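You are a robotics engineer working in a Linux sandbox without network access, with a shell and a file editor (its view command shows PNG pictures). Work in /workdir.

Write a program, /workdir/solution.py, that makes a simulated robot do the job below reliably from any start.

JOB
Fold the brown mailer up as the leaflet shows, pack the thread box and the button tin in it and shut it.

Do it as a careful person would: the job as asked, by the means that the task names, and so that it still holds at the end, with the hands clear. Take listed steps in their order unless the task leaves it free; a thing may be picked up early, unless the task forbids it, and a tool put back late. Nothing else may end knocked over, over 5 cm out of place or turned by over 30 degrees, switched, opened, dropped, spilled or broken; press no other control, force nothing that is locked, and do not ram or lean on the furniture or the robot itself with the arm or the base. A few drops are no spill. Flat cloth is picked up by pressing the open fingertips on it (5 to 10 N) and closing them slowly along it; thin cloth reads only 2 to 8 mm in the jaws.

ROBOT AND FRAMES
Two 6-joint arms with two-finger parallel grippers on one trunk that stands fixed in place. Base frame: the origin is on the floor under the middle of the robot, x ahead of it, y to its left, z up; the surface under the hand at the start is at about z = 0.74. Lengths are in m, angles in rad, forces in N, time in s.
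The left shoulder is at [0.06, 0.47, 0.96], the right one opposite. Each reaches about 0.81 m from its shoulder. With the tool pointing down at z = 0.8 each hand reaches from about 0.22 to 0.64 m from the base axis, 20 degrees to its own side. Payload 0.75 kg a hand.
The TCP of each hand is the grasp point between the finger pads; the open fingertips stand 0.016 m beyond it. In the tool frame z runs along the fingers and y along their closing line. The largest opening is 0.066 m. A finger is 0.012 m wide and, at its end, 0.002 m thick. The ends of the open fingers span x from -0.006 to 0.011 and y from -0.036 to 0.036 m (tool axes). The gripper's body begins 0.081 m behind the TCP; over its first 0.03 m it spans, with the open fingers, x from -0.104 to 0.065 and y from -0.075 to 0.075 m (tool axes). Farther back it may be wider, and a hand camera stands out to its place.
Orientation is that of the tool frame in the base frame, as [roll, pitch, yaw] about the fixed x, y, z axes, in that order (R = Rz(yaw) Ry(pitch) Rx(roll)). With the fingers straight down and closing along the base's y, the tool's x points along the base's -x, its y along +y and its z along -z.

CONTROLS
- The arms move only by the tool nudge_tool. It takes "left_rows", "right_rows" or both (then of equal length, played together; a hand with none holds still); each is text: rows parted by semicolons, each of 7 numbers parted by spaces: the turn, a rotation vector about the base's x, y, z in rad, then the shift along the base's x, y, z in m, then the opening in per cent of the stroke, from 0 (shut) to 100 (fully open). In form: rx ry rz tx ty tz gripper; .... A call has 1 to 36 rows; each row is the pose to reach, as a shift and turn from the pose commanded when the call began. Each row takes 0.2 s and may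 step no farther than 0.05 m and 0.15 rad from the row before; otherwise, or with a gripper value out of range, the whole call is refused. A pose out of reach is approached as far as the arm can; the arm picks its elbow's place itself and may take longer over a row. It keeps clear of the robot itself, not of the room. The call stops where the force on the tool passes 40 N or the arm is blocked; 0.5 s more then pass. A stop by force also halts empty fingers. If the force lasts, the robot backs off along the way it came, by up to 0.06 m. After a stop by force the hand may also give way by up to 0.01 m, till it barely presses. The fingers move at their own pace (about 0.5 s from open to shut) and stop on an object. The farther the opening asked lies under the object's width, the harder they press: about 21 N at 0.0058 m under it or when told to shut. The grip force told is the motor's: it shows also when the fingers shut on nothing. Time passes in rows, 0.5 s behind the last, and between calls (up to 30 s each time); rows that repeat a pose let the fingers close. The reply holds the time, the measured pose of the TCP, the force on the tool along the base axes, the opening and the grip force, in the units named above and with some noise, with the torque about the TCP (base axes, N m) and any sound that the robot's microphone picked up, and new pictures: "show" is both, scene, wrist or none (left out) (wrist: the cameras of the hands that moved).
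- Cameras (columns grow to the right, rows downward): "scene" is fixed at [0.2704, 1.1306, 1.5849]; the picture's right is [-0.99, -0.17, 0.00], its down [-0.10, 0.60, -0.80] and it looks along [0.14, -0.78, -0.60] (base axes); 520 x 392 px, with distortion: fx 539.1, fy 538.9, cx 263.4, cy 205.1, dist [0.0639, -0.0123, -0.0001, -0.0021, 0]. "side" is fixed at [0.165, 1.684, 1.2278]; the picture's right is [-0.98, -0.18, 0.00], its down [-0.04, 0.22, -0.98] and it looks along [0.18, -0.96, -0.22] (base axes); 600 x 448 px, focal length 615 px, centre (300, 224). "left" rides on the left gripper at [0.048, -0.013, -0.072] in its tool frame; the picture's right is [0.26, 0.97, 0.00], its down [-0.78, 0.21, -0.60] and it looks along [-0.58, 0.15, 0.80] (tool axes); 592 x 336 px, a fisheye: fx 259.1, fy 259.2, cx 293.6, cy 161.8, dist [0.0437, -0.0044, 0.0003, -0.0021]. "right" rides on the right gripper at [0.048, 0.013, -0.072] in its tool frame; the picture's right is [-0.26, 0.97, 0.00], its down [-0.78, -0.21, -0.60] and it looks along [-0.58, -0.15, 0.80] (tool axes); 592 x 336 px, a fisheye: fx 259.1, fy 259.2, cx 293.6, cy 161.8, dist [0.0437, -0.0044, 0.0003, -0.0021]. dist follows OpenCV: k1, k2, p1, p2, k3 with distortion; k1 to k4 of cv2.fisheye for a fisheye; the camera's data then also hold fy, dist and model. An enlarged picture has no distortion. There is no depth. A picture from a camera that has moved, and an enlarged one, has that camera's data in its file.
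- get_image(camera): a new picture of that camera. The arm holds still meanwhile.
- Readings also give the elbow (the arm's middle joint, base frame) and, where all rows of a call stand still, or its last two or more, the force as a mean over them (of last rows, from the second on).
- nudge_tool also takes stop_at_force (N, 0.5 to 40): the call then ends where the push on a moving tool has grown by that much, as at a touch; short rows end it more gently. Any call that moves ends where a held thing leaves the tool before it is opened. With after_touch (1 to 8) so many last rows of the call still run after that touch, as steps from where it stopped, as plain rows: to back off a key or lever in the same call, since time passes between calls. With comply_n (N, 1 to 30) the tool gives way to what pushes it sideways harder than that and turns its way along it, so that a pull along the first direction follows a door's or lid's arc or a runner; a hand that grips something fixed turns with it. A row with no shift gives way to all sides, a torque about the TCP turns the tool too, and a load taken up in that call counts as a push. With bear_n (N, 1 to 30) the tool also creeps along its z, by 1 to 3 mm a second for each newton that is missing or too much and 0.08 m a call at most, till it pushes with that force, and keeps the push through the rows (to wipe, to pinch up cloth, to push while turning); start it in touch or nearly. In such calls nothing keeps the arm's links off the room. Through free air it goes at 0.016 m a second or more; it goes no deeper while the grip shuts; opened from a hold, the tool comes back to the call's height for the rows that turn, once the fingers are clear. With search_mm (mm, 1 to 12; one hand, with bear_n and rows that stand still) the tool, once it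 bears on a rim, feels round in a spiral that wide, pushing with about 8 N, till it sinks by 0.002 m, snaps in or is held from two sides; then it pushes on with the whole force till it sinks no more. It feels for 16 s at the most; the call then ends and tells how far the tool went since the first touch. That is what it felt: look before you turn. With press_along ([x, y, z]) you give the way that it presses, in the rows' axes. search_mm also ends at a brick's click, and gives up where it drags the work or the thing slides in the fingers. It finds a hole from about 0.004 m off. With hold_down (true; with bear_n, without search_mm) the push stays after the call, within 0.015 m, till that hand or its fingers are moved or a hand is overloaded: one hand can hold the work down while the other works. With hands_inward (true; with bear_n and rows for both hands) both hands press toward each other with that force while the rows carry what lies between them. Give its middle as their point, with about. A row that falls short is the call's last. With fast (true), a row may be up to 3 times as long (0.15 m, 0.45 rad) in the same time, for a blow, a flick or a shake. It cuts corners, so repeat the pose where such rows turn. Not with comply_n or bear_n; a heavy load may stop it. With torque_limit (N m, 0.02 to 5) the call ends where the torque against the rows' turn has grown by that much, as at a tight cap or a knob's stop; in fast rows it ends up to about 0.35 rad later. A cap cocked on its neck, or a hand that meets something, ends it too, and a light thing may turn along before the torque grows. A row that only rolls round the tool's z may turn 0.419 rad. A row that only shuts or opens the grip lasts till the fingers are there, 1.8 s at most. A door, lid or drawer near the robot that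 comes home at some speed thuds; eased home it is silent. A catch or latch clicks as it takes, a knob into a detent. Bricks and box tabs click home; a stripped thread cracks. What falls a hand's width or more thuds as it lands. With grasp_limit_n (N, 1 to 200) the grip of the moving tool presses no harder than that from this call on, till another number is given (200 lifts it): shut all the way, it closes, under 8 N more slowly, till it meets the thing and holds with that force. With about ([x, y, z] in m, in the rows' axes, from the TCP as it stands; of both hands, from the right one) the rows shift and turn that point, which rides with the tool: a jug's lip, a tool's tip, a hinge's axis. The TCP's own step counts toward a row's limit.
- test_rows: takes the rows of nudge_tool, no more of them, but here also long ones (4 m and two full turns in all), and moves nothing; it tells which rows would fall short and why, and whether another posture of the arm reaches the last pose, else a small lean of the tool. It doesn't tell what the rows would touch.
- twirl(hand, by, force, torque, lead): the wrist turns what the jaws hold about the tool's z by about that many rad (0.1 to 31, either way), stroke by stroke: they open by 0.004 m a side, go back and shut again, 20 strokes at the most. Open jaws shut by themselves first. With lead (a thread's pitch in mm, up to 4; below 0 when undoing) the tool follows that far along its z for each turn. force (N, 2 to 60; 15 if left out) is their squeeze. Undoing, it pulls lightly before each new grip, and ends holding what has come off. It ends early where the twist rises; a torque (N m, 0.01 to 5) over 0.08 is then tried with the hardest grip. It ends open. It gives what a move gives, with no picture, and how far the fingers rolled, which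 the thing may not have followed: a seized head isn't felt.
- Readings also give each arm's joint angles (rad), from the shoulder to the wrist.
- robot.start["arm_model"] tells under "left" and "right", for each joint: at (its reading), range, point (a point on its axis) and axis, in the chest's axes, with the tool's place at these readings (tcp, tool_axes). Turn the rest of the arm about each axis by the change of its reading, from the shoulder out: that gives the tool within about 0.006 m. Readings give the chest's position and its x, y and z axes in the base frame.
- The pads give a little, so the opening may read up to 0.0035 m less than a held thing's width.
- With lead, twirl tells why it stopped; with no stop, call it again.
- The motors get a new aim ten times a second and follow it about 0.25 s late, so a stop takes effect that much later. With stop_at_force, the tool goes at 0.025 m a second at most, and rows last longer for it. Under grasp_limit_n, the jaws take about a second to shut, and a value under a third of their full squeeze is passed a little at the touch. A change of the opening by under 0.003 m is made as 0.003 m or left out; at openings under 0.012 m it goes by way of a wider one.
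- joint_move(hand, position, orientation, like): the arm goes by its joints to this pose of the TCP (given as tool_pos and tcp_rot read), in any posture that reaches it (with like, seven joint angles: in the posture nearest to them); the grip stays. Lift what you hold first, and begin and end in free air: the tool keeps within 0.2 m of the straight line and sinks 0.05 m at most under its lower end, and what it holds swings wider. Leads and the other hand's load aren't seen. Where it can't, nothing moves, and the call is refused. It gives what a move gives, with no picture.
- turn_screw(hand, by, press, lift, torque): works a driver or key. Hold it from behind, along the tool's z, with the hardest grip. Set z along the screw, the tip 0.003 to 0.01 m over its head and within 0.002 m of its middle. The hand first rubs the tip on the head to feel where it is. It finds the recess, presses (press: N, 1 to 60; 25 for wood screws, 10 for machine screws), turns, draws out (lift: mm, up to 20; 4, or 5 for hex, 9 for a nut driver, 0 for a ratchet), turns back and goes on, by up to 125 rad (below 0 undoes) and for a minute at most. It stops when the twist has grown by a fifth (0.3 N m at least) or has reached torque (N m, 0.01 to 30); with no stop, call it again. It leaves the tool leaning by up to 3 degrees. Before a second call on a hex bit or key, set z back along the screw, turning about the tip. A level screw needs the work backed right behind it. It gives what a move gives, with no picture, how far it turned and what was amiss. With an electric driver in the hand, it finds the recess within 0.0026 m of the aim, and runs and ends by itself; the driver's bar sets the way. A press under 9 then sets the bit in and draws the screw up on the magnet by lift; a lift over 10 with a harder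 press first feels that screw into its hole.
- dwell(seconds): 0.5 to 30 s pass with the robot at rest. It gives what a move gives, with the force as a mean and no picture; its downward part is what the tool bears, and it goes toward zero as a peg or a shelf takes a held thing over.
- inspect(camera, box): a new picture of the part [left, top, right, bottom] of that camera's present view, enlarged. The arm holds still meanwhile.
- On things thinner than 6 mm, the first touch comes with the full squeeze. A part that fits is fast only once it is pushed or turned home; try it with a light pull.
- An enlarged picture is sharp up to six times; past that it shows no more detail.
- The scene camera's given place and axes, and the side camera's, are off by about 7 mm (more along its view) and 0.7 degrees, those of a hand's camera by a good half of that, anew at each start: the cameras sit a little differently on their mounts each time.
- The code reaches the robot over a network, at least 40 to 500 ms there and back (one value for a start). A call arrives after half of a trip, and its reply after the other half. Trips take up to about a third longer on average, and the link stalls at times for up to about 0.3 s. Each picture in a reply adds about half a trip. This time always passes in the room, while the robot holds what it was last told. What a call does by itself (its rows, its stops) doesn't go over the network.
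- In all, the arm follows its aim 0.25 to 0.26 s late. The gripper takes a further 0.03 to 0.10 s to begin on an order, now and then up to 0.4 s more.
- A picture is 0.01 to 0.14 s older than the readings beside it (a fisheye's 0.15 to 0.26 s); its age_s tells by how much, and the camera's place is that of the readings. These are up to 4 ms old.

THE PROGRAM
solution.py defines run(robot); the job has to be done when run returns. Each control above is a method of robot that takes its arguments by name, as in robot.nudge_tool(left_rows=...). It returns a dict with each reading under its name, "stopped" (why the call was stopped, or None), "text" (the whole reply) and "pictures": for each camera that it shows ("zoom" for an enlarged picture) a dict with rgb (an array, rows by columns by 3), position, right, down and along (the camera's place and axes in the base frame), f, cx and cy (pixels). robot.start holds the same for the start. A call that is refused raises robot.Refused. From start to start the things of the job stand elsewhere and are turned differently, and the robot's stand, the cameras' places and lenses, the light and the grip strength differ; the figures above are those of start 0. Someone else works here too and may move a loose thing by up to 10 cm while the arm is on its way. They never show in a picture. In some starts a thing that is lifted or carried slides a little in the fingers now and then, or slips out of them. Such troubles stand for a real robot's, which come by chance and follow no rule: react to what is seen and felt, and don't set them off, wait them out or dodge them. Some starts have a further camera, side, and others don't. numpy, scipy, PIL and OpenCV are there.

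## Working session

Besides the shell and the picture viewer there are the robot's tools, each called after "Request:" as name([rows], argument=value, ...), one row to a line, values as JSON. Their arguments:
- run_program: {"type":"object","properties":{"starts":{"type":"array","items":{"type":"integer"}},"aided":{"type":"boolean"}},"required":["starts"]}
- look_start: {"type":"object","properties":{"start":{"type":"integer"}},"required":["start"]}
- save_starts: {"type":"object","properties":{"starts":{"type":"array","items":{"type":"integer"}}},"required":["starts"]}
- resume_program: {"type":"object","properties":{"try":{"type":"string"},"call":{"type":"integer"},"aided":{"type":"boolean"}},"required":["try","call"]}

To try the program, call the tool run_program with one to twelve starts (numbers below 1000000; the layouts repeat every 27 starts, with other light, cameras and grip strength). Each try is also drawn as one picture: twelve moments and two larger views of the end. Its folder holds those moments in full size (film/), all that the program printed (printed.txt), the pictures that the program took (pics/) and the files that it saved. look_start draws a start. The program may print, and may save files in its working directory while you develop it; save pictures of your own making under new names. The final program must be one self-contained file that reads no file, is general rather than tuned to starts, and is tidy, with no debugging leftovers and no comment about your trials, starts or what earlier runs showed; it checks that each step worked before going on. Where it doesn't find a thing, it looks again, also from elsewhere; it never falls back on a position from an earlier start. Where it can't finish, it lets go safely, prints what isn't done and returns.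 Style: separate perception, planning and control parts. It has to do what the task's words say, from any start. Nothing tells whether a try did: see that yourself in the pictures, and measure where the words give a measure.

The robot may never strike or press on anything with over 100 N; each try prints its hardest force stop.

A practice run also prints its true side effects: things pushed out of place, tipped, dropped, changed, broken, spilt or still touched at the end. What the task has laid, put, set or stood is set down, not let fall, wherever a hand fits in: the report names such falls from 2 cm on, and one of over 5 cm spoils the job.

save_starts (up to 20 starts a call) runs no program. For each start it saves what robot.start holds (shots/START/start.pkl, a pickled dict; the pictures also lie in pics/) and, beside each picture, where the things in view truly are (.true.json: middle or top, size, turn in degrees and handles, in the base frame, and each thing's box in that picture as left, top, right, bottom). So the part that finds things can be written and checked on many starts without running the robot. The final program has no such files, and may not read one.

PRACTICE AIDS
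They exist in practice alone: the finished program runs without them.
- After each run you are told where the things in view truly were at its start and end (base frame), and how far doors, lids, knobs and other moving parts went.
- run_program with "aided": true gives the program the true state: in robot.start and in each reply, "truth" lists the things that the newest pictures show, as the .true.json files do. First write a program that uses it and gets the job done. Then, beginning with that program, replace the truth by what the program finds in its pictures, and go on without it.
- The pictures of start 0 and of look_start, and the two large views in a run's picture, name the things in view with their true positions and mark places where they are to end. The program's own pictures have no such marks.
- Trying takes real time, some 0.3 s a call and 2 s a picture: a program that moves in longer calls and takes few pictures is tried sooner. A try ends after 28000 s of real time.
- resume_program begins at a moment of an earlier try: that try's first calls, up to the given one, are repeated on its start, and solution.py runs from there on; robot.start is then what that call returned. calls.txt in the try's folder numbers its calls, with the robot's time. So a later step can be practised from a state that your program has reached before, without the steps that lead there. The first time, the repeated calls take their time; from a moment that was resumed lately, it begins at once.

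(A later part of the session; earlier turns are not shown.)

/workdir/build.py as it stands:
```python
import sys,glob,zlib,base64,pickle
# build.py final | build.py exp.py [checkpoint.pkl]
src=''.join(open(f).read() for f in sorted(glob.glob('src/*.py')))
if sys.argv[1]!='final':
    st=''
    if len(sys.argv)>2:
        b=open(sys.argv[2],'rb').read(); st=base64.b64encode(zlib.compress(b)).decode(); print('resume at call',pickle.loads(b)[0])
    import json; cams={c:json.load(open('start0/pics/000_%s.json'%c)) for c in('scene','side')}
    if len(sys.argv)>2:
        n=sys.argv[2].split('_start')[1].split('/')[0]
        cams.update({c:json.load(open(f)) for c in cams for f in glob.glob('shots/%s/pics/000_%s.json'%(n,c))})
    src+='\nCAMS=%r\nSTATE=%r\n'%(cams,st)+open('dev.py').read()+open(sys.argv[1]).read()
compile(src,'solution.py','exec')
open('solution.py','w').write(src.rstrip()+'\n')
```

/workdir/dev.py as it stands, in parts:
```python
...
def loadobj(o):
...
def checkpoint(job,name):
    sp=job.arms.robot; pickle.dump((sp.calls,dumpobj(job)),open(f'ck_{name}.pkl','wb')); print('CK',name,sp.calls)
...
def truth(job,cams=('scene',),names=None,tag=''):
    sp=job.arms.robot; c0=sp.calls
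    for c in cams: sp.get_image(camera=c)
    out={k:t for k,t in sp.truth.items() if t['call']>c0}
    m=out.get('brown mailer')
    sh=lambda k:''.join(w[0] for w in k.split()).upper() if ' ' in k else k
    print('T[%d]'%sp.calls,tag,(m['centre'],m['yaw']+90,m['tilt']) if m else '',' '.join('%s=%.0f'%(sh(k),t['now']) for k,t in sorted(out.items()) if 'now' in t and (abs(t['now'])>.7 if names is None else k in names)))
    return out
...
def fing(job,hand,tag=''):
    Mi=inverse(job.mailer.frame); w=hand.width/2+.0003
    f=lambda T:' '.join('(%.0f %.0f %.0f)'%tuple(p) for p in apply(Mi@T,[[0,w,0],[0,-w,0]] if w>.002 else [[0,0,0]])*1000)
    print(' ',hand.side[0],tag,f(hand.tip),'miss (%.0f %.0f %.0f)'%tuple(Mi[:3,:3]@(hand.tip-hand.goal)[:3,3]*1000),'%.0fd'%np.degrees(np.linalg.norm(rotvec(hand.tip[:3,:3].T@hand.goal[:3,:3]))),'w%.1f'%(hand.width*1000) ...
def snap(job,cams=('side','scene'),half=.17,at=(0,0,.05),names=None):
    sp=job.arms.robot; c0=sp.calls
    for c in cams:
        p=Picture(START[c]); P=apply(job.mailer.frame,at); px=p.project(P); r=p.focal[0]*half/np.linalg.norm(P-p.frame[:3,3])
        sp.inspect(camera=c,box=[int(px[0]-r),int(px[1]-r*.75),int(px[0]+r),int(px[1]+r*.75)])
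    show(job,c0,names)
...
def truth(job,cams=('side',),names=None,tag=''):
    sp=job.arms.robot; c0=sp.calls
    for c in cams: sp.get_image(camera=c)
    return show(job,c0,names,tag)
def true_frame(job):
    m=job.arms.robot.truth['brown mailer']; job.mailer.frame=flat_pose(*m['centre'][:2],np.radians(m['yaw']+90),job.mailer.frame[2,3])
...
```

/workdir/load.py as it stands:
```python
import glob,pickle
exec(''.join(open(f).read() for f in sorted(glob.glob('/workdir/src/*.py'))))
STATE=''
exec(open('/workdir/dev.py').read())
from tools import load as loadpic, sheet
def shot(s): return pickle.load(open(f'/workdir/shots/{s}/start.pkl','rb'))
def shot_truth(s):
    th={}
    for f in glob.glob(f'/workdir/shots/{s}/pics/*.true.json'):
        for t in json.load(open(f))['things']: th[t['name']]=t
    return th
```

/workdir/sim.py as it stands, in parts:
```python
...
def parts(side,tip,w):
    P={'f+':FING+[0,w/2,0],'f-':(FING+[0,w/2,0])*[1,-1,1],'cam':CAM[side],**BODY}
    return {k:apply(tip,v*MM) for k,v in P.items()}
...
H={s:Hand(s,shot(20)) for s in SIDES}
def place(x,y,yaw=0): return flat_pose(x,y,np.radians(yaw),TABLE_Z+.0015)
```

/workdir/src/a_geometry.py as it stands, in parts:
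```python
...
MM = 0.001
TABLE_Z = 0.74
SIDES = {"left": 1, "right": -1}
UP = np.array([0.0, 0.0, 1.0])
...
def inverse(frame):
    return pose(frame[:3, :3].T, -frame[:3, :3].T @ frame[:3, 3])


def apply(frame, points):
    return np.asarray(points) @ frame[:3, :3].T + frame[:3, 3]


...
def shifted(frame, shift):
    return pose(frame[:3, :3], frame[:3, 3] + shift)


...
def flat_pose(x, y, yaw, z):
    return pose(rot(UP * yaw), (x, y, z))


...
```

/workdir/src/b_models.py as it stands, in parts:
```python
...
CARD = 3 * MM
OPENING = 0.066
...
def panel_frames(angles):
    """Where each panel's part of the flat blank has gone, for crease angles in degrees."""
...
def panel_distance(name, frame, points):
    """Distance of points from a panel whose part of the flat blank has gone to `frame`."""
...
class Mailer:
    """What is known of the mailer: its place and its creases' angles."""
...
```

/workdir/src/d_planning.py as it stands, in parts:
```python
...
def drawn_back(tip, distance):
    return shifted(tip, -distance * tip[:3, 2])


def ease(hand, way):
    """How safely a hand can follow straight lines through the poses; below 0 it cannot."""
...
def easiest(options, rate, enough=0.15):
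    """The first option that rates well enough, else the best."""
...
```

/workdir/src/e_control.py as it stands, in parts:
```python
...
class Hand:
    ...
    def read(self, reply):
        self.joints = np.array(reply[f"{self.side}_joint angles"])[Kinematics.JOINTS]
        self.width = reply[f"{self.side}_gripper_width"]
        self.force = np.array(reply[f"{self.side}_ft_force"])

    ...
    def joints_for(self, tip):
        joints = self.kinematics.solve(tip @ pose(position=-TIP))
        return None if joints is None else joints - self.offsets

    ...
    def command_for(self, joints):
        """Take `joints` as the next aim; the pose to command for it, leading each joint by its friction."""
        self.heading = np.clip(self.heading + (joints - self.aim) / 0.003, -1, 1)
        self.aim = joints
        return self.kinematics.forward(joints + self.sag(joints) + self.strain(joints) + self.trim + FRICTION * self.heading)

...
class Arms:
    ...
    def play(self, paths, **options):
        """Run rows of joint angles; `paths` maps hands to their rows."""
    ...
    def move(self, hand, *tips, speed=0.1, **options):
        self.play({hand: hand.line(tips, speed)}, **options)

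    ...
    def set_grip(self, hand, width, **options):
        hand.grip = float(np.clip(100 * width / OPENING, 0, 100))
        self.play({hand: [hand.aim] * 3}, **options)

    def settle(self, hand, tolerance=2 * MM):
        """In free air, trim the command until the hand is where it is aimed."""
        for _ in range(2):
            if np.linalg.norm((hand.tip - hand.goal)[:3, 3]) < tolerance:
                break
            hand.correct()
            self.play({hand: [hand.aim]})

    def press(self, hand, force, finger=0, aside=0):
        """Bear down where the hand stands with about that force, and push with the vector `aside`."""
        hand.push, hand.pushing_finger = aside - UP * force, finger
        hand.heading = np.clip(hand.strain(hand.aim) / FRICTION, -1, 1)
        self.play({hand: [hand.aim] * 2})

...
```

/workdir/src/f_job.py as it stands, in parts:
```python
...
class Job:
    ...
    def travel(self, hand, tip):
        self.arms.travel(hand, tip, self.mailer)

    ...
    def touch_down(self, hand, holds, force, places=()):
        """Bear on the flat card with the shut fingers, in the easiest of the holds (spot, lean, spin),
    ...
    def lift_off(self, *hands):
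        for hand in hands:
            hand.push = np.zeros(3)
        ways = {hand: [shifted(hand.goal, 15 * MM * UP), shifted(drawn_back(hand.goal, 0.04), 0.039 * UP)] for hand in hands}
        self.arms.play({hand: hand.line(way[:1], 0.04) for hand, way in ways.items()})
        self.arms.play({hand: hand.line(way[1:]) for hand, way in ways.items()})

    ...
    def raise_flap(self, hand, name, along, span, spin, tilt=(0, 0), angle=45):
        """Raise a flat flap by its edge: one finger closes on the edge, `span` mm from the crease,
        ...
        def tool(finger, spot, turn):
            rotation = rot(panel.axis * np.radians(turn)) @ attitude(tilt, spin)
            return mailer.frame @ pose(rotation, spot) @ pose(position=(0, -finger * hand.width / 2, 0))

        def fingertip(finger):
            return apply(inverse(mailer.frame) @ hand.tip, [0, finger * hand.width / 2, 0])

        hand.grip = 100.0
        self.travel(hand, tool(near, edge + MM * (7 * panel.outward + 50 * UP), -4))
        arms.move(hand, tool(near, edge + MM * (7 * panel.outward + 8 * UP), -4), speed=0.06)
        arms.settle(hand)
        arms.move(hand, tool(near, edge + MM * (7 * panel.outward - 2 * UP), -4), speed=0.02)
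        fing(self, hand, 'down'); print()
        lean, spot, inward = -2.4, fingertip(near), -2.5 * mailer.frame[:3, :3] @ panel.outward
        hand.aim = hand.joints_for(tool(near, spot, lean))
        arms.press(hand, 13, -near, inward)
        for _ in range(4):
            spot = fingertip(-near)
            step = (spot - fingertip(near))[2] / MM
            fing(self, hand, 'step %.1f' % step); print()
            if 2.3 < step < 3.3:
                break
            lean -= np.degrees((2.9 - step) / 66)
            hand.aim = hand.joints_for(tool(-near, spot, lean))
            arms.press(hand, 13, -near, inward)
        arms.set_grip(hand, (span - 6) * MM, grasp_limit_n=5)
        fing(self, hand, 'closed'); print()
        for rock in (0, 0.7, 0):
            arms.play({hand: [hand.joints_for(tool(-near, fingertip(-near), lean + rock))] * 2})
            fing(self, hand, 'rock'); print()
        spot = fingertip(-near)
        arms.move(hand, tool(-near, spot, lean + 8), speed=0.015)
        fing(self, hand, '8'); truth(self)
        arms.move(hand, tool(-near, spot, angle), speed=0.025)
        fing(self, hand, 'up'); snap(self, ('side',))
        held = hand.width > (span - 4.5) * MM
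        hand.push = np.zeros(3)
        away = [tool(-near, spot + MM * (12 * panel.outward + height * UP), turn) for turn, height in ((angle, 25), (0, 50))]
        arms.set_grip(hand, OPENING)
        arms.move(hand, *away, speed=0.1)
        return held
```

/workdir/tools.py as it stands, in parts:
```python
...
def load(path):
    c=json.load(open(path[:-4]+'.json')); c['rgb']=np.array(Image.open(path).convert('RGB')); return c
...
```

```bash
cd /workdir
python - <<'E'
s=open('src/f_job.py').read()
for t in ("        fing(self, hand, 'down'); print()\n","            fing(self, hand, 'step %.1f' % step); print()\n","            fing(self, hand, 'rock'); print()\n","        fing(self, hand, '8'); truth(self)\n"): s=s.replace(t,'')
s=s.replace("(0, 0.7, 0)","(0.7, 0)").replace("fing(self, hand, 'closed'); print()","fing(self, hand, 'closed')")
s=s.rstrip()+'''

    def place_mailer(self, hand, target):
        """Take the front wall by its faces and slide the mailer to a place."""
        arms, mailer = self.arms, self.mailer
        wall = panel_frames(mailer.angles)["front"]

        def way(grasp, frame):
            v, lean, spin = grasp
            spot = apply(wall, np.array([-92, v, 0]) * MM) / MM
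            return [Mailer(frame).tool(spot + rise * UP, lean, spin) for rise in (45, 0)]

        side = SIDES[hand.side]
        grasps = [(35 * side, (0, lean * side), -90 * side) for lean in (0, 15, 30, 40)]
        grasp = easiest(grasps, lambda g: ease(hand, way(g, mailer.frame) + way(g, target)[::-1]))
        hand.grip = 40.0
        self.travel(hand, way(grasp, mailer.frame)[0])
        arms.settle(hand)
        arms.move(hand, way(grasp, mailer.frame)[1], speed=0.06)
        arms.set_grip(hand, 0, grasp_limit_n=10)
        fing(self, hand, 'pinch'); truth(self)
        held = shifted(way(grasp, target)[1], UP * (hand.tip - hand.goal)[2, 3])
        arms.move(hand, held, speed=0.05)
        arms.settle(hand)
        fing(self, hand, 'moved'); truth(self)
        mailer.frame = target
        arms.set_grip(hand, 0.026)
        arms.move(hand, way(grasp, target)[0])

'''
open('src/f_job.py','w').write(s)
E
cat > exp.py <<'E'
def arc(e,a,r,v,off=-1.5):
    a=np.radians(a); return (e*(51.5+r*np.cos(a)-off*np.sin(a)),v,r*np.sin(a)+off*np.cos(a))
def experiment(job):
    A=job.arms; L,R=A.left,A.right; M=job.mailer
    M.angles['front']=82; job.lift_off(R); truth(job); true_frame(job)
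    job.place_mailer(L,flat_pose(.36,.16,0,M.frame[2,3])); truth(job)
    job.touch_down(R,[((-3,-137),(0,-38),90)],12)
    checkpoint(job,'placed')
    print(job.raise_flap(L,'left wing',164,50,0,(-15,0),42)); truth(job); M.angles['left wing']=20
    S=lambda p,sp=0,le=(0,55):M.tool(p,le,sp,33.3)
    job.travel(L,S((152,150,45))); A.move(L,S((152,138,2)),speed=.05); A.settle(L)
    A.move(L,S((150,112,0)),S((146,84,0)),speed=.04); fing(job,L,'in'); truth(job)
    W=lambda a,v,le,sp:S(arc(1,a,93,v,-2.5),sp,le)
    path=[(5,70,(0,55),0),(15,58,(0,55),-5),(30,55,(0,55),-20),(50,55,(0,55),-40),(70,55,(0,55),-60),(85,58,(8,52),-78)]
    for i,j in ((0,3),(3,6)):
        A.move(L,*[W(*p) for p in path[i:j]],speed=.05); fing(job,L,path[j-1][0]); snap(job,('side',))
    A.robot.dwell(seconds=3)
    A.move(L,*[W(*p) for p in [path[4],path[3],(28,55,(0,55),-25),(28,150,(0,55),-25)]],speed=.1); truth(job)
    A.set_grip(L,0)
    W=lambda a,r,v,le,sp:M.tool(arc(1,a,r,v,-4),le,sp)
    path=[(25,95,150,(20,55),-60),(25,95,50,(20,55),-60),(55,95,50,(20,55),-60),(75,95,50,(25,50),-70),(92,93,50,(28,40),-80),(105,90,50,(25,25),-90),(122,87,50,(15,18),-90),(135,84,50,(8,15),-90),(152,82,50,(0,10),-90)]
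    A.move(L,*[W(*p) for p in path],speed=.09); fing(job,L,'end'); snap(job,('side',))
    A.robot.dwell(seconds=8)
    A.move(L,*[W(*p) for p in [(135,84,50,(8,15),-90),(105,85,50,(25,25),-90),(80,85,50,(35,35),-90),(65,85,50,(35,40),-90),(65,85,150,(25,35),-90)]],speed=.12); snap(job)
    M.angles['back']=81
    checkpoint(job,'back')
E
python build.py exp.py runs/038_start20/ck_front.pkl
```

```text
resume at call 97
```

Request:
resume_program(try="038_start20", call=97, aided=true)

```text
start 20: the program ran to its end; ended at 232 s after 30 calls; force stops 1, the hardest at 50 N; side effects: parcel right side is still touched; picture: runs/039_start20/film.png
truly, at the start (base frame, m): brown mailer middle [0.335, 0.095, 0.741], turned -80.0 degrees; thread box middle [0.421, -0.202, 0.753], turned 24.0 degrees; brown mailer inside top [0.339, 0.095, 0.743], turned -80.0 degrees; button tin middle [0.461, -0.277, 0.752], turned 38.0 degrees; brown mailer back wall middle [0.415, 0.109, 0.741], turned to -0.0 degrees (shut 90.0, open 0.0); brown mailer front wall middle [0.256, 0.08, 0.741], turned to -0.0 degrees (shut 90.0, open 0.0); brown mailer left outer wall middle [0.314, 0.211, 0.741], turned to -0.0 degrees (shut 90.0, open 0.0); brown mailer right outer wall middle [0.356, -0.022, 0.741], turned to -0.0 degrees (shut 90.0, open 0.0); brown mailer left back ear middle [0.394, 0.214, 0.741], turned to 0.0 degrees (shut 90.0, open 0.0); brown mailer left front ear middle [0.238, 0.186, 0.741], turned to -0.0 degrees (shut 90.0, open 0.0); brown mailer right back ear middle [0.432, 0.003, 0.741], turned to 0.0 degrees (shut 90.0, open 0.0); brown mailer right front ear middle [0.276, -0.025, 0.741], turned to -0.0 degrees (shut 90.0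, open 0.0); brown mailer left wall top middle [0.308, 0.243, 0.741], turned to -0.0 degrees (shut 90.0, open 0.0); brown mailer right wall top middle [0.362, -0.054, 0.741], turned to -0.0 degrees (shut 90.0, open 0.0); brown mailer lid middle [0.493, 0.123, 0.741], turned to -0.0 degrees (shut 90.0, open 0.0); brown mailer left inner wall middle [0.303, 0.275, 0.741], turned to -0.0 degrees (shut 90.0, open 0.0)
truly, at the end (base frame, m): brown mailer middle [0.355, 0.158, 0.742], turned -89.0 degrees; thread box middle [0.421, -0.202, 0.753], turned 24.0 degrees; brown mailer inside top [0.359, 0.158, 0.743], turned -89.0 degrees; button tin middle [0.461, -0.277, 0.752], turned 38.0 degrees; brown mailer right wall top middle [0.357, 0.007, 0.742], turned to 0.5 degrees (shut 90.0, open 0.0); brown mailer right outer wall middle [0.357, 0.04, 0.741], turned to -0.0 degrees (shut 90.0, open 0.0); brown mailer left lid wing middle [0.514, 0.259, 0.742], turned to 0.8 degrees (shut 90.0, open 0.0); brown mailer right inner wall middle [0.358, -0.025, 0.742], turned to 0.1 degrees (shut 90.0, open 0.0); brown mailer right front ear middle [0.301, 0.049, 0.769], turned to -0.8 degrees (shut 90.0, open 0.0); brown mailer left back ear middle [0.433, 0.266, 0.742], turned to 0.7 degrees (shut 90.0, open 0.0); brown mailer right back ear middle [0.436, 0.051, 0.742], turned to 0.6 degrees (shut 90.0, open 0.0); brown mailer lid middle [0.515, 0.16, 0.741], turned to 0.0 degrees (shut 90.0, open 0.0); brown mailer back wall middle [0.436, 0.159, 0.741], turned to -0.0 degrees (shut 90.0, open 0.0); brown mailer tuck flap middle [0.591, 0.161, 0.742], turned to 0.1 degrees (shut 90.0, open 0.0); brown mailer front wall middle [0.299, 0.157, 0.77], turned to 82.1 degrees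 (shut 90.0, open 0.0); brown mailer left outer wall middle [0.353, 0.276, 0.742], turned to 0.1 degrees (shut 90.0, open 0.0)
truly, parts that move: brown mailer back wall turns from 90 (shut) to 0 (open) degrees: -0 at the start, -0 to -0 on the way, -0 at the end; brown mailer front wall turns from 90 (shut) to 0 (open) degrees: -0 at the start, -0 to 139.4 on the way, 82.1 at the end; brown mailer left outer wall turns from 90 (shut) to 0 (open) degrees: -0 at the start, -0 to 0.1 on the way, 0.1 at the end; brown mailer right outer wall turns from 90 (shut) to 0 (open) degrees: -0 at the start, -0.1 to 0.1 on the way, -0 at the end; brown mailer left back ear turns from 90 (shut) to 0 (open) degrees: 0 at the start, 0 to 0.7 on the way, 0.7 at the end; brown mailer left front ear turns from 90 (shut) to 0 (open) degrees: -0 at the start, -6.6 to -0 on the way, -0.8 at the end; brown mailer right back ear turns from 90 (shut) to 0 (open) degrees: 0 at the start, 0 to 0.6 on the way, 0.6 at the end; brown mailer right front ear turns from 90 (shut) to 0 (open) degrees: -0 at the start, -6.6 to -0 on the way, -0.8 at the end
T[100]  (394 164 742 y3 t0) FW=82
  l pinch (-60 38 36) miss (-3 3 -4) 1d w3.2 F(0 1 4) T[106]  (391 164 742 y3 t0) FW=83
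  l moved (-89 37 37) miss (1 1 1) 0d w2.4 F(2 1 12) T[109]  (356 159 742 y0 t0) FW=88
T[112]  (356 159 742 y0 t0) FW=82
CK placed 116
  l closed (160 128 -2) (159 70 1) miss (-6 -1 -1) 1d w57.4 F(4 2 18)   l up (149 109 27) (151 74 2) miss (-1 -0 -1) 8d w42.9 F(-5 15 28) T[126]  (355 158 742 y1 t0) FW=82
FAILURE a move fell short: stopped in row 2 (left hand): the force on the tool passed its limit at 50 N (the readings are from after the stop); the commanded pose is now the measured one
CK end 127
```

```bash
cd /workdir && cat > lg.py <<'E'
from load import *
import sys
# lg.py run side from to
d=glob.glob('runs/%03d_*'%int(sys.argv[1]))[0]; side=sys.argv[2]
log=pickle.load(open(d+'/log.pkl','rb')); c,o=pickle.load(open(d+'/ck_end.pkl','rb')); job=loadobj(o); L=job.arms.hands[side]; Mi=inverse(job.mailer.frame)
for e in log:
    if int(sys.argv[3])<=e['call']<=int(sys.argv[4]) and side+'_joint angles' in e['r']:
        L.read(e['r']); L.aim=e['hands'][side]['aim']; w=L.width/2
        print(e['call'],apply(Mi@L.tip,[[0,w,0],[0,-w,0]]).ravel()*1000,'goal',apply(Mi@L.goal,[[0,w,0],[0,-w,0]]).ravel()*1000,'%.1f'%(w*2000),L.force)
E
python lg.py 39 left 117 127
```

```text
117 [164.  153.8  48.7 163.9  88.   53. ] goal [164.  153.5  48.4 164.   87.7  53. ] 66.0 [-7.9  3.9  3.2]
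118 [165.  134.7   8.5 165.2  68.8  13. ] goal [164.  133.8   7.8 164.   68.   12.4] 66.0 [-7.8  4.1  3.2]
119 [165.3 133.5  -1.5 165.9  67.6   3.1] goal [164.  133.8  -2.2 164.   68.    2.4] 66.0 [-5.9  2.5  5.5]
120 [164.  132.9  -1.6 161.2  67.2   0.9] goal [165.3 133.4  -1.5 165.3  67.6   1.2] 65.8 [ 8.5  0.6 14.6]
121 [160.2 127.7  -1.9 159.4  70.3   0.5] goal [165.3 129.2  -1.4 165.3  71.8   1. ] 57.4 [ 3.5  2.4 18. ]
122 [153.3 123.8  -0.9 154.2  71.1   1.1] goal [159.4 125.4  -1.1 159.4  72.6   0.4] 52.8 [10.5 -1.1  7.1]
123 [150.3 124.2  -1.7 150.8  74.6   0.7] goal [154.2 122.2  -1.1 154.2  72.7   1. ] 49.6 [7.  0.8 8.1]
124 [149.  120.2   4.1 150.8  75.2   0.7] goal [150.7 121.7   5.3 150.7  76.9   0.9] 45.1 [-1.   6.5 17.8]
125 [149.1 108.5  27.3 150.8  73.8   2.1] goal [150.7 107.3  30.2 150.7  75.4   1.4] 42.9 [-4.6 14.6 28.5]
127 [149.8 121.5  39.7 150.7  74.5   2.7] goal [150.7 113.6  35.8 150.7  69.1  -4.2] 59.8 [-3.7  4.3  3. ]
```

```bash
cd /workdir && python - <<'E'
s=open('src/e_control.py').read()
s=s.replace("self.heading = np.clip(self.heading + (joints - self.aim) / 0.003, -1, 1)","self.heading = np.clip(self.heading + (joints - self.aim) / (0.03 if self.push.any() else 0.003), -1, 1)")
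open('src/e_control.py','w').write(s)
s=open('src/f_job.py').read()
a=s.index("        lean, spot, inward = "); b=s.index("    def place_mailer")
s=s[:a]+'''        lean, inward = -2.4, -2.5 * mailer.frame[:3, :3] @ panel.outward
        spot = edge + (7 * MM - OPENING) * panel.outward
        spot[2] = fingertip(near)[2] + CARD
        for _ in range(4):
            hand.aim = hand.joints_for(tool(-near, spot, lean))
            arms.press(hand, 13, -near, inward)
            spot[2] = fingertip(-near)[2]
            step = (spot - fingertip(near))[2]
            if 2.3 * MM < step < 3.3 * MM:
                break
            lean -= np.degrees((2.9 * MM - step) / OPENING)
        arms.set_grip(hand, (span - 6) * MM, grasp_limit_n=5)
        fing(self, hand, 'closed')
        for rock in (0.7, 0):
            arms.play({hand: [hand.joints_for(tool(-near, spot, lean + rock))] * 2})
        arms.move(hand, tool(-near, spot, lean + 8), speed=0.015)
        arms.move(hand, tool(-near, spot, angle), speed=0.025)
        fing(self, hand, 'up'); truth(self)
        held = hand.width > (span - 4.5) * MM
        hand.push = np.zeros(3)
        arms.move(hand, tool(-near, spot + MM * (4 * panel.outward + 15 * UP), angle), speed=0.06)
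        hand.grip = 100.0
        arms.move(hand, tool(-near, spot + MM * (12 * panel.outward + 55 * UP), 0))
        return held

'''+s[b:]
open('src/f_job.py','w').write(s)
s=open('exp.py').read()
a=s.index("    M.angles['front']=82"); b=s.index("    print(job.raise"); s=s[:a]+"    truth(job); true_frame(job)\n"+s[b:]
s=s.replace("164,50,0,(-15,0)","172,50,0,(-15,0)")
open('exp.py','w').write(s)
E
python build.py exp.py runs/039_start20/ck_placed.pkl
```

```text
resume at call 116
```

Request:
resume_program(try="039_start20", call=116, aided=true)

```text
start 20: the program ran to its end; ended at 288 s after 34 calls; force stops 0; side effects: parcel right side is still touched; picture: runs/040_start20/film.png
truly, at the start (base frame, m): brown mailer middle [0.335, 0.095, 0.741], turned -80.0 degrees; thread box middle [0.421, -0.202, 0.753], turned 24.0 degrees; brown mailer inside top [0.339, 0.095, 0.743], turned -80.0 degrees; button tin middle [0.461, -0.277, 0.752], turned 38.0 degrees; brown mailer back wall middle [0.415, 0.109, 0.741], turned to -0.0 degrees (shut 90.0, open 0.0); brown mailer front wall middle [0.256, 0.08, 0.741], turned to -0.0 degrees (shut 90.0, open 0.0); brown mailer left outer wall middle [0.314, 0.211, 0.741], turned to -0.0 degrees (shut 90.0, open 0.0); brown mailer right outer wall middle [0.356, -0.022, 0.741], turned to -0.0 degrees (shut 90.0, open 0.0); brown mailer left back ear middle [0.394, 0.214, 0.741], turned to 0.0 degrees (shut 90.0, open 0.0); brown mailer left front ear middle [0.238, 0.186, 0.741], turned to -0.0 degrees (shut 90.0, open 0.0); brown mailer right back ear middle [0.432, 0.003, 0.741], turned to 0.0 degrees (shut 90.0, open 0.0); brown mailer right front ear middle [0.276, -0.025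, 0.741], turned to -0.0 degrees (shut 90.0, open 0.0); brown mailer left wall top middle [0.308, 0.243, 0.741], turned to -0.0 degrees (shut 90.0, open 0.0); brown mailer right wall top middle [0.362, -0.054, 0.741], turned to -0.0 degrees (shut 90.0, open 0.0); brown mailer lid middle [0.493, 0.123, 0.741], turned to -0.0 degrees (shut 90.0, open 0.0); brown mailer left inner wall middle [0.303, 0.275, 0.741], turned to -0.0 degrees (shut 90.0, open 0.0)
truly, at the end (base frame, m): brown mailer middle [0.345, 0.158, 0.741], turned -85.0 degrees; thread box middle [0.421, -0.202, 0.753], turned 24.0 degrees; brown mailer inside top [0.349, 0.158, 0.743], turned -85.0 degrees; button tin middle [0.461, -0.277, 0.752], turned 38.0 degrees; brown mailer right wall top middle [0.357, 0.007, 0.742], turned to 9.9 degrees (shut 90.0, open 0.0); brown mailer right outer wall middle [0.354, 0.04, 0.741], turned to -0.1 degrees (shut 90.0, open 0.0); brown mailer right inner wall middle [0.359, -0.024, 0.748], turned to 0.1 degrees (shut 90.0, open 0.0); brown mailer right front ear middle [0.298, 0.046, 0.769], turned to -0.7 degrees (shut 90.0, open 0.0); brown mailer right back ear middle [0.432, 0.057, 0.742], turned to 1.2 degrees (shut 90.0, open 0.0); brown mailer left back ear middle [0.415, 0.271, 0.742], turned to 1.2 degrees (shut 90.0, open 0.0); brown mailer left lid wing middle [0.497, 0.267, 0.749], turned to 20.7 degrees (shut 90.0, open 0.0); brown mailer left wall top middle [0.333, 0.308, 0.742], turned to 0.6 degrees (shut 90.0, open 0.0); brown mailer left inner wall middle [0.33, 0.34, 0.744], turned to 0.6 degrees (shut 90.0, open 0.0); brown mailer left outer wall middle [0.335, 0.275, 0.742], turned to 0.8 degrees (shut 90.0, open 0.0); brown mailer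 front wall middle [0.289, 0.153, 0.77], turned to 82.1 degrees (shut 90.0, open 0.0); brown mailer back wall middle [0.426, 0.164, 0.742], turned to 0.0 degrees (shut 90.0, open 0.0)
truly, parts that move: brown mailer back wall turns from 90 (shut) to 0 (open) degrees: -0 at the start, -0 to 8.2 on the way, 0 at the end; brown mailer front wall turns from 90 (shut) to 0 (open) degrees: -0 at the start, -0 to 88.2 on the way, 82.1 at the end; brown mailer left outer wall turns from 90 (shut) to 0 (open) degrees: -0 at the start, -1.9 to 0.8 on the way, 0.8 at the end; brown mailer right outer wall turns from 90 (shut) to 0 (open) degrees: -0 at the start, -0.1 to 2.7 on the way, -0.1 at the end; brown mailer left back ear turns from 90 (shut) to 0 (open) degrees: 0 at the start, 0 to 1.4 on the way, 1.2 at the end; brown mailer left front ear turns from 90 (shut) to 0 (open) degrees: -0 at the start, -0.8 to -0 on the way, -0.7 at the end; brown mailer right back ear turns from 90 (shut) to 0 (open) degrees: 0 at the start, 0 to 1.4 on the way, 1.2 at the end; brown mailer right front ear turns from 90 (shut) to 0 (open) degrees: -0 at the start, -0.8 to -0 on the way, -0.7 at the end
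T[117]  (356 158 741 y1 t0) FW=82
  l closed (163 124 -1) (163 68 1) miss (-9 -5 -3) 1d w55.5 F(6 -1 14)   l up (165 109 33) (165 66 1) miss (-7 -1 -2) 8d w52.4 F(-9 15 30) T[129]  (356 157 742 y0 t0) FW=82 LLW=44
True
T[132]  (356 157 741 y0 t0) FW=82 LLW=20
  l in (147 85 -2) (148 47 52) miss (1 1 -2) 1d w65.7 F(-6 3 3) T[136]  (356 157 742 y0 t0) FW=82 LLW=23
  l 30 (136 63 40) (114 26 91) miss (3 8 -4) 1d w65.8 F(8 -1 -8) T[138]  (356 155 764 y0 t10) BW=8 FW=82 LLW=23 ROW=3 RWT=8
  l 85 (74 73 94) (10 65 112) miss (12 13 1) 2d w66.0 F(11 2 -4) T[140]  (332 146 800 y10 t24) BW=8 LLW=31 ROW=3 RWT=22
T[143]  (345 158 741 y5 t0) FW=82 LLW=21 RWT=10
  l end (-20 50 41) miss (-1 0 -1) 0d w0.0 F(7 -5 -4) T[146]  (345 158 741 y5 t0) FW=82 RWT=10
T[150]  (345 158 741 y5 t0) FW=82 LLW=21 RWT=10
CK back 150
CK end 150
```

```bash
cd /workdir && cat > t.py <<'E'
from sim import *
L,R=H['left'],H['right']
res=[]
for u,v in ((-15,-112),(-15,-120),(-25,-116),(-5,-120)):
 for le in [(a,b) for a in (-10,0,10) for b in (-38,-44)]:
  for sp in (60,90,120):
    e=[]
    for yc in (.12,.16,.21):
        M=Mailer(place(.36,yc)); o=M.tool((u,v,3),le,sp); e.append(ease(R,[shifted(drawn_back(o,.04),.04*UP),o]))
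    if min(e)<.15: continue
    P=np.vstack(list(parts('right',o,0).values()))[::2]; P=P[P[:,2]>TABLE_Z+.012]; d=[]
    for a in range(100,145,8):
        F=panel_frames({'back':a,'front':82}); d.append(min(panel_distance(n,M.frame@F[n],P).min() for n in('right wing','right back ear','lid','right front ear')))
    res.append((min(d)*1000,min(e),(u,v),le,sp,(min(v[:,2].min() for k,v in parts('right',o,0).items() if k[0]!='f')-TABLE_Z)*1000))
for r in sorted(res)[::-1][:14]: print('%.0f %.2f'%r[:2],r[2:5],'%.0f'%r[5])
E
python t.py
```

```text
13 0.15 ((-15, -120), (-10, -44), 90) 13
13 0.31 ((-15, -120), (0, -44), 90) 18
13 0.17 ((-5, -120), (-10, -44), 90) 13
12 0.25 ((-15, -120), (10, -44), 120) 13
10 0.30 ((-5, -120), (0, -44), 120) 15
10 0.32 ((-25, -116), (0, -44), 90) 18
9 0.25 ((-15, -120), (10, -44), 90) 17
9 0.26 ((-25, -116), (10, -44), 90) 17
8 0.30 ((-5, -120), (0, -44), 90) 18
7 0.25 ((-15, -120), (10, -44), 60) 16
7 0.32 ((-15, -120), (0, -44), 120) 15
7 0.31 ((-15, -120), (0, -44), 60) 24
7 0.15 ((-15, -120), (-10, -44), 60) 18
6 0.16 ((-5, -120), (-10, -38), 90) 23
```

```bash
cd /workdir && python - <<'E'
s=open('exp.py').read()
s=s.replace("    truth(job); true_frame(job)\n","    job.lift_off(R); job.touch_down(R,[((-15,-120),(0,-42),88)],13); truth(job); true_frame(job)\n",1)
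s=s.replace("    S=lambda","    checkpoint(job,'wing')\n    S=lambda")
open('exp.py','w').write(s)
E
python build.py exp.py runs/039_start20/ck_placed.pkl
```

```text
resume at call 116
```

Request:
resume_program(try="039_start20", call=116, aided=true)

```text
start 20: the program ran to its end; ended at 295 s after 38 calls; force stops 0; side effects: parcel right side is still touched; picture: runs/041_start20/film.png
truly, at the start (base frame, m): brown mailer middle [0.335, 0.095, 0.741], turned -80.0 degrees; thread box middle [0.421, -0.202, 0.753], turned 24.0 degrees; brown mailer inside top [0.339, 0.095, 0.743], turned -80.0 degrees; button tin middle [0.461, -0.277, 0.752], turned 38.0 degrees; brown mailer back wall middle [0.415, 0.109, 0.741], turned to -0.0 degrees (shut 90.0, open 0.0); brown mailer front wall middle [0.256, 0.08, 0.741], turned to -0.0 degrees (shut 90.0, open 0.0); brown mailer left outer wall middle [0.314, 0.211, 0.741], turned to -0.0 degrees (shut 90.0, open 0.0); brown mailer right outer wall middle [0.356, -0.022, 0.741], turned to -0.0 degrees (shut 90.0, open 0.0); brown mailer left back ear middle [0.394, 0.214, 0.741], turned to 0.0 degrees (shut 90.0, open 0.0); brown mailer left front ear middle [0.238, 0.186, 0.741], turned to -0.0 degrees (shut 90.0, open 0.0); brown mailer right back ear middle [0.432, 0.003, 0.741], turned to 0.0 degrees (shut 90.0, open 0.0); brown mailer right front ear middle [0.276, -0.025, 0.741], turned to -0.0 degrees (shut 90.0, open 0.0); brown mailer left wall top middle [0.308, 0.243, 0.741], turned to -0.0 degrees (shut 90.0, open 0.0); brown mailer right wall top middle [0.362, -0.054, 0.741], turned to -0.0 degrees (shut 90.0, open 0.0); brown mailer lid middle [0.493, 0.123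, 0.741], turned to -0.0 degrees (shut 90.0, open 0.0); brown mailer left inner wall middle [0.303, 0.275, 0.741], turned to -0.0 degrees (shut 90.0, open 0.0)
truly, at the end (base frame, m): brown mailer middle [0.352, 0.153, 0.742], turned -89.0 degrees; thread box middle [0.421, -0.202, 0.753], turned 24.0 degrees; brown mailer inside top [0.356, 0.153, 0.743], turned -89.0 degrees; button tin middle [0.461, -0.277, 0.752], turned 38.0 degrees; brown mailer right outer wall middle [0.354, 0.035, 0.741], turned to -0.0 degrees (shut 90.0, open 0.0); brown mailer right wall top middle [0.355, 0.002, 0.741], turned to 0.5 degrees (shut 90.0, open 0.0); brown mailer right front ear middle [0.298, 0.044, 0.769], turned to -0.7 degrees (shut 90.0, open 0.0); brown mailer right inner wall middle [0.355, -0.03, 0.742], turned to 0.1 degrees (shut 90.0, open 0.0); brown mailer right back ear middle [0.409, 0.046, 0.769], turned to -0.9 degrees (shut 90.0, open 0.0); brown mailer left lid wing middle [0.408, 0.25, 0.851], turned to 20.4 degrees (shut 90.0, open 0.0); brown mailer left back ear middle [0.406, 0.261, 0.769], turned to -0.9 degrees (shut 90.0, open 0.0); brown mailer right lid wing middle [0.418, 0.055, 0.85], turned to 0.5 degrees (shut 90.0, open 0.0); brown mailer front wall middle [0.297, 0.152, 0.77], turned to 82.1 degrees (shut 90.0, open 0.0); brown mailer left wall top middle [0.35, 0.303, 0.742], turned to 0.1 degrees (shut 90.0, open 0.0); brown mailer left inner wall middle [0.35, 0.335, 0.742], turned to -0.0 degrees (shut 90.0, open 0.0); brown mailer back wall middle [0.408, 0.153, 0.771], turned to 82.6 degrees (shut 90.0, open 0.0)
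truly, parts that move: brown mailer back wall turns from 90 (shut) to 0 (open) degrees: -0 at the start, -0 to 141.6 on the way, 82.6 at the end; brown mailer front wall turns from 90 (shut) to 0 (open) degrees: -0 at the start, -0 to 82.2 on the way, 82.1 at the end; brown mailer left outer wall turns from 90 (shut) to 0 (open) degrees: -0 at the start, -0 to 0.1 on the way, 0.1 at the end; brown mailer right outer wall turns from 90 (shut) to 0 (open) degrees: -0 at the start, -0 to 2.8 on the way, -0 at the end; brown mailer left back ear turns from 90 (shut) to 0 (open) degrees: 0 at the start, -11.3 to 0.1 on the way, -0.9 at the end; brown mailer left front ear turns from 90 (shut) to 0 (open) degrees: -0 at the start, -0.8 to -0 on the way, -0.7 at the end; brown mailer right back ear turns from 90 (shut) to 0 (open) degrees: 0 at the start, -11.3 to 1.4 on the way, -0.9 at the end; brown mailer right front ear turns from 90 (shut) to 0 (open) degrees: -0 at the start, -0.8 to -0 on the way, -0.7 at the end
T[123]  (354 155 742 y0 t0) FW=82
  l closed (168 131 -2) (167 69 1) miss (-5 -1 -1) 1d w61.1 F(6 2 18)   l up (166 110 33) (167 67 2) miss (-5 1 -2) 8d w52.0 F(-10 18 32) T[133]  (354 153 742 y0 t0) FW=82 LLW=44
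True
T[136]  (354 153 742 y0 t0) FW=82 LLW=19
CK wing 136
  l in (149 86 -1) (149 48 53) miss (3 2 -1) 1d w65.5 F(-2 1 3) T[140]  (353 153 743 y0 t1) FW=82 LLW=23
  l 30 (137 67 36) (116 30 87) miss (5 11 -8) 2d w66.0 F(11 0 -11) T[142]  (354 153 746 y0 t3) BW=21 FW=82 LLW=26 lid=4 ROW=3
  l 85 (62 62 91) (-2 57 110) miss (-0 4 -1) 0d w65.8 F(9 -3 -7) T[144]  (353 153 745 y1 t2) BW=84 LLW=20 lid=4 ROW=2
T[147]  (353 153 742 y1 t0) BW=42 FW=82 LLW=20
  l end (-12 51 50) miss (7 1 8) 1d w0.0 F(5 -1 7) T[150]  (353 153 741 y1 t0) BW=140 FW=82 LBE=-6 LLW=20 lid=13 RBE=-6
T[154]  (352 153 742 y1 t0) BW=83 FW=82 LLW=20
CK back 154
CK end 154
```

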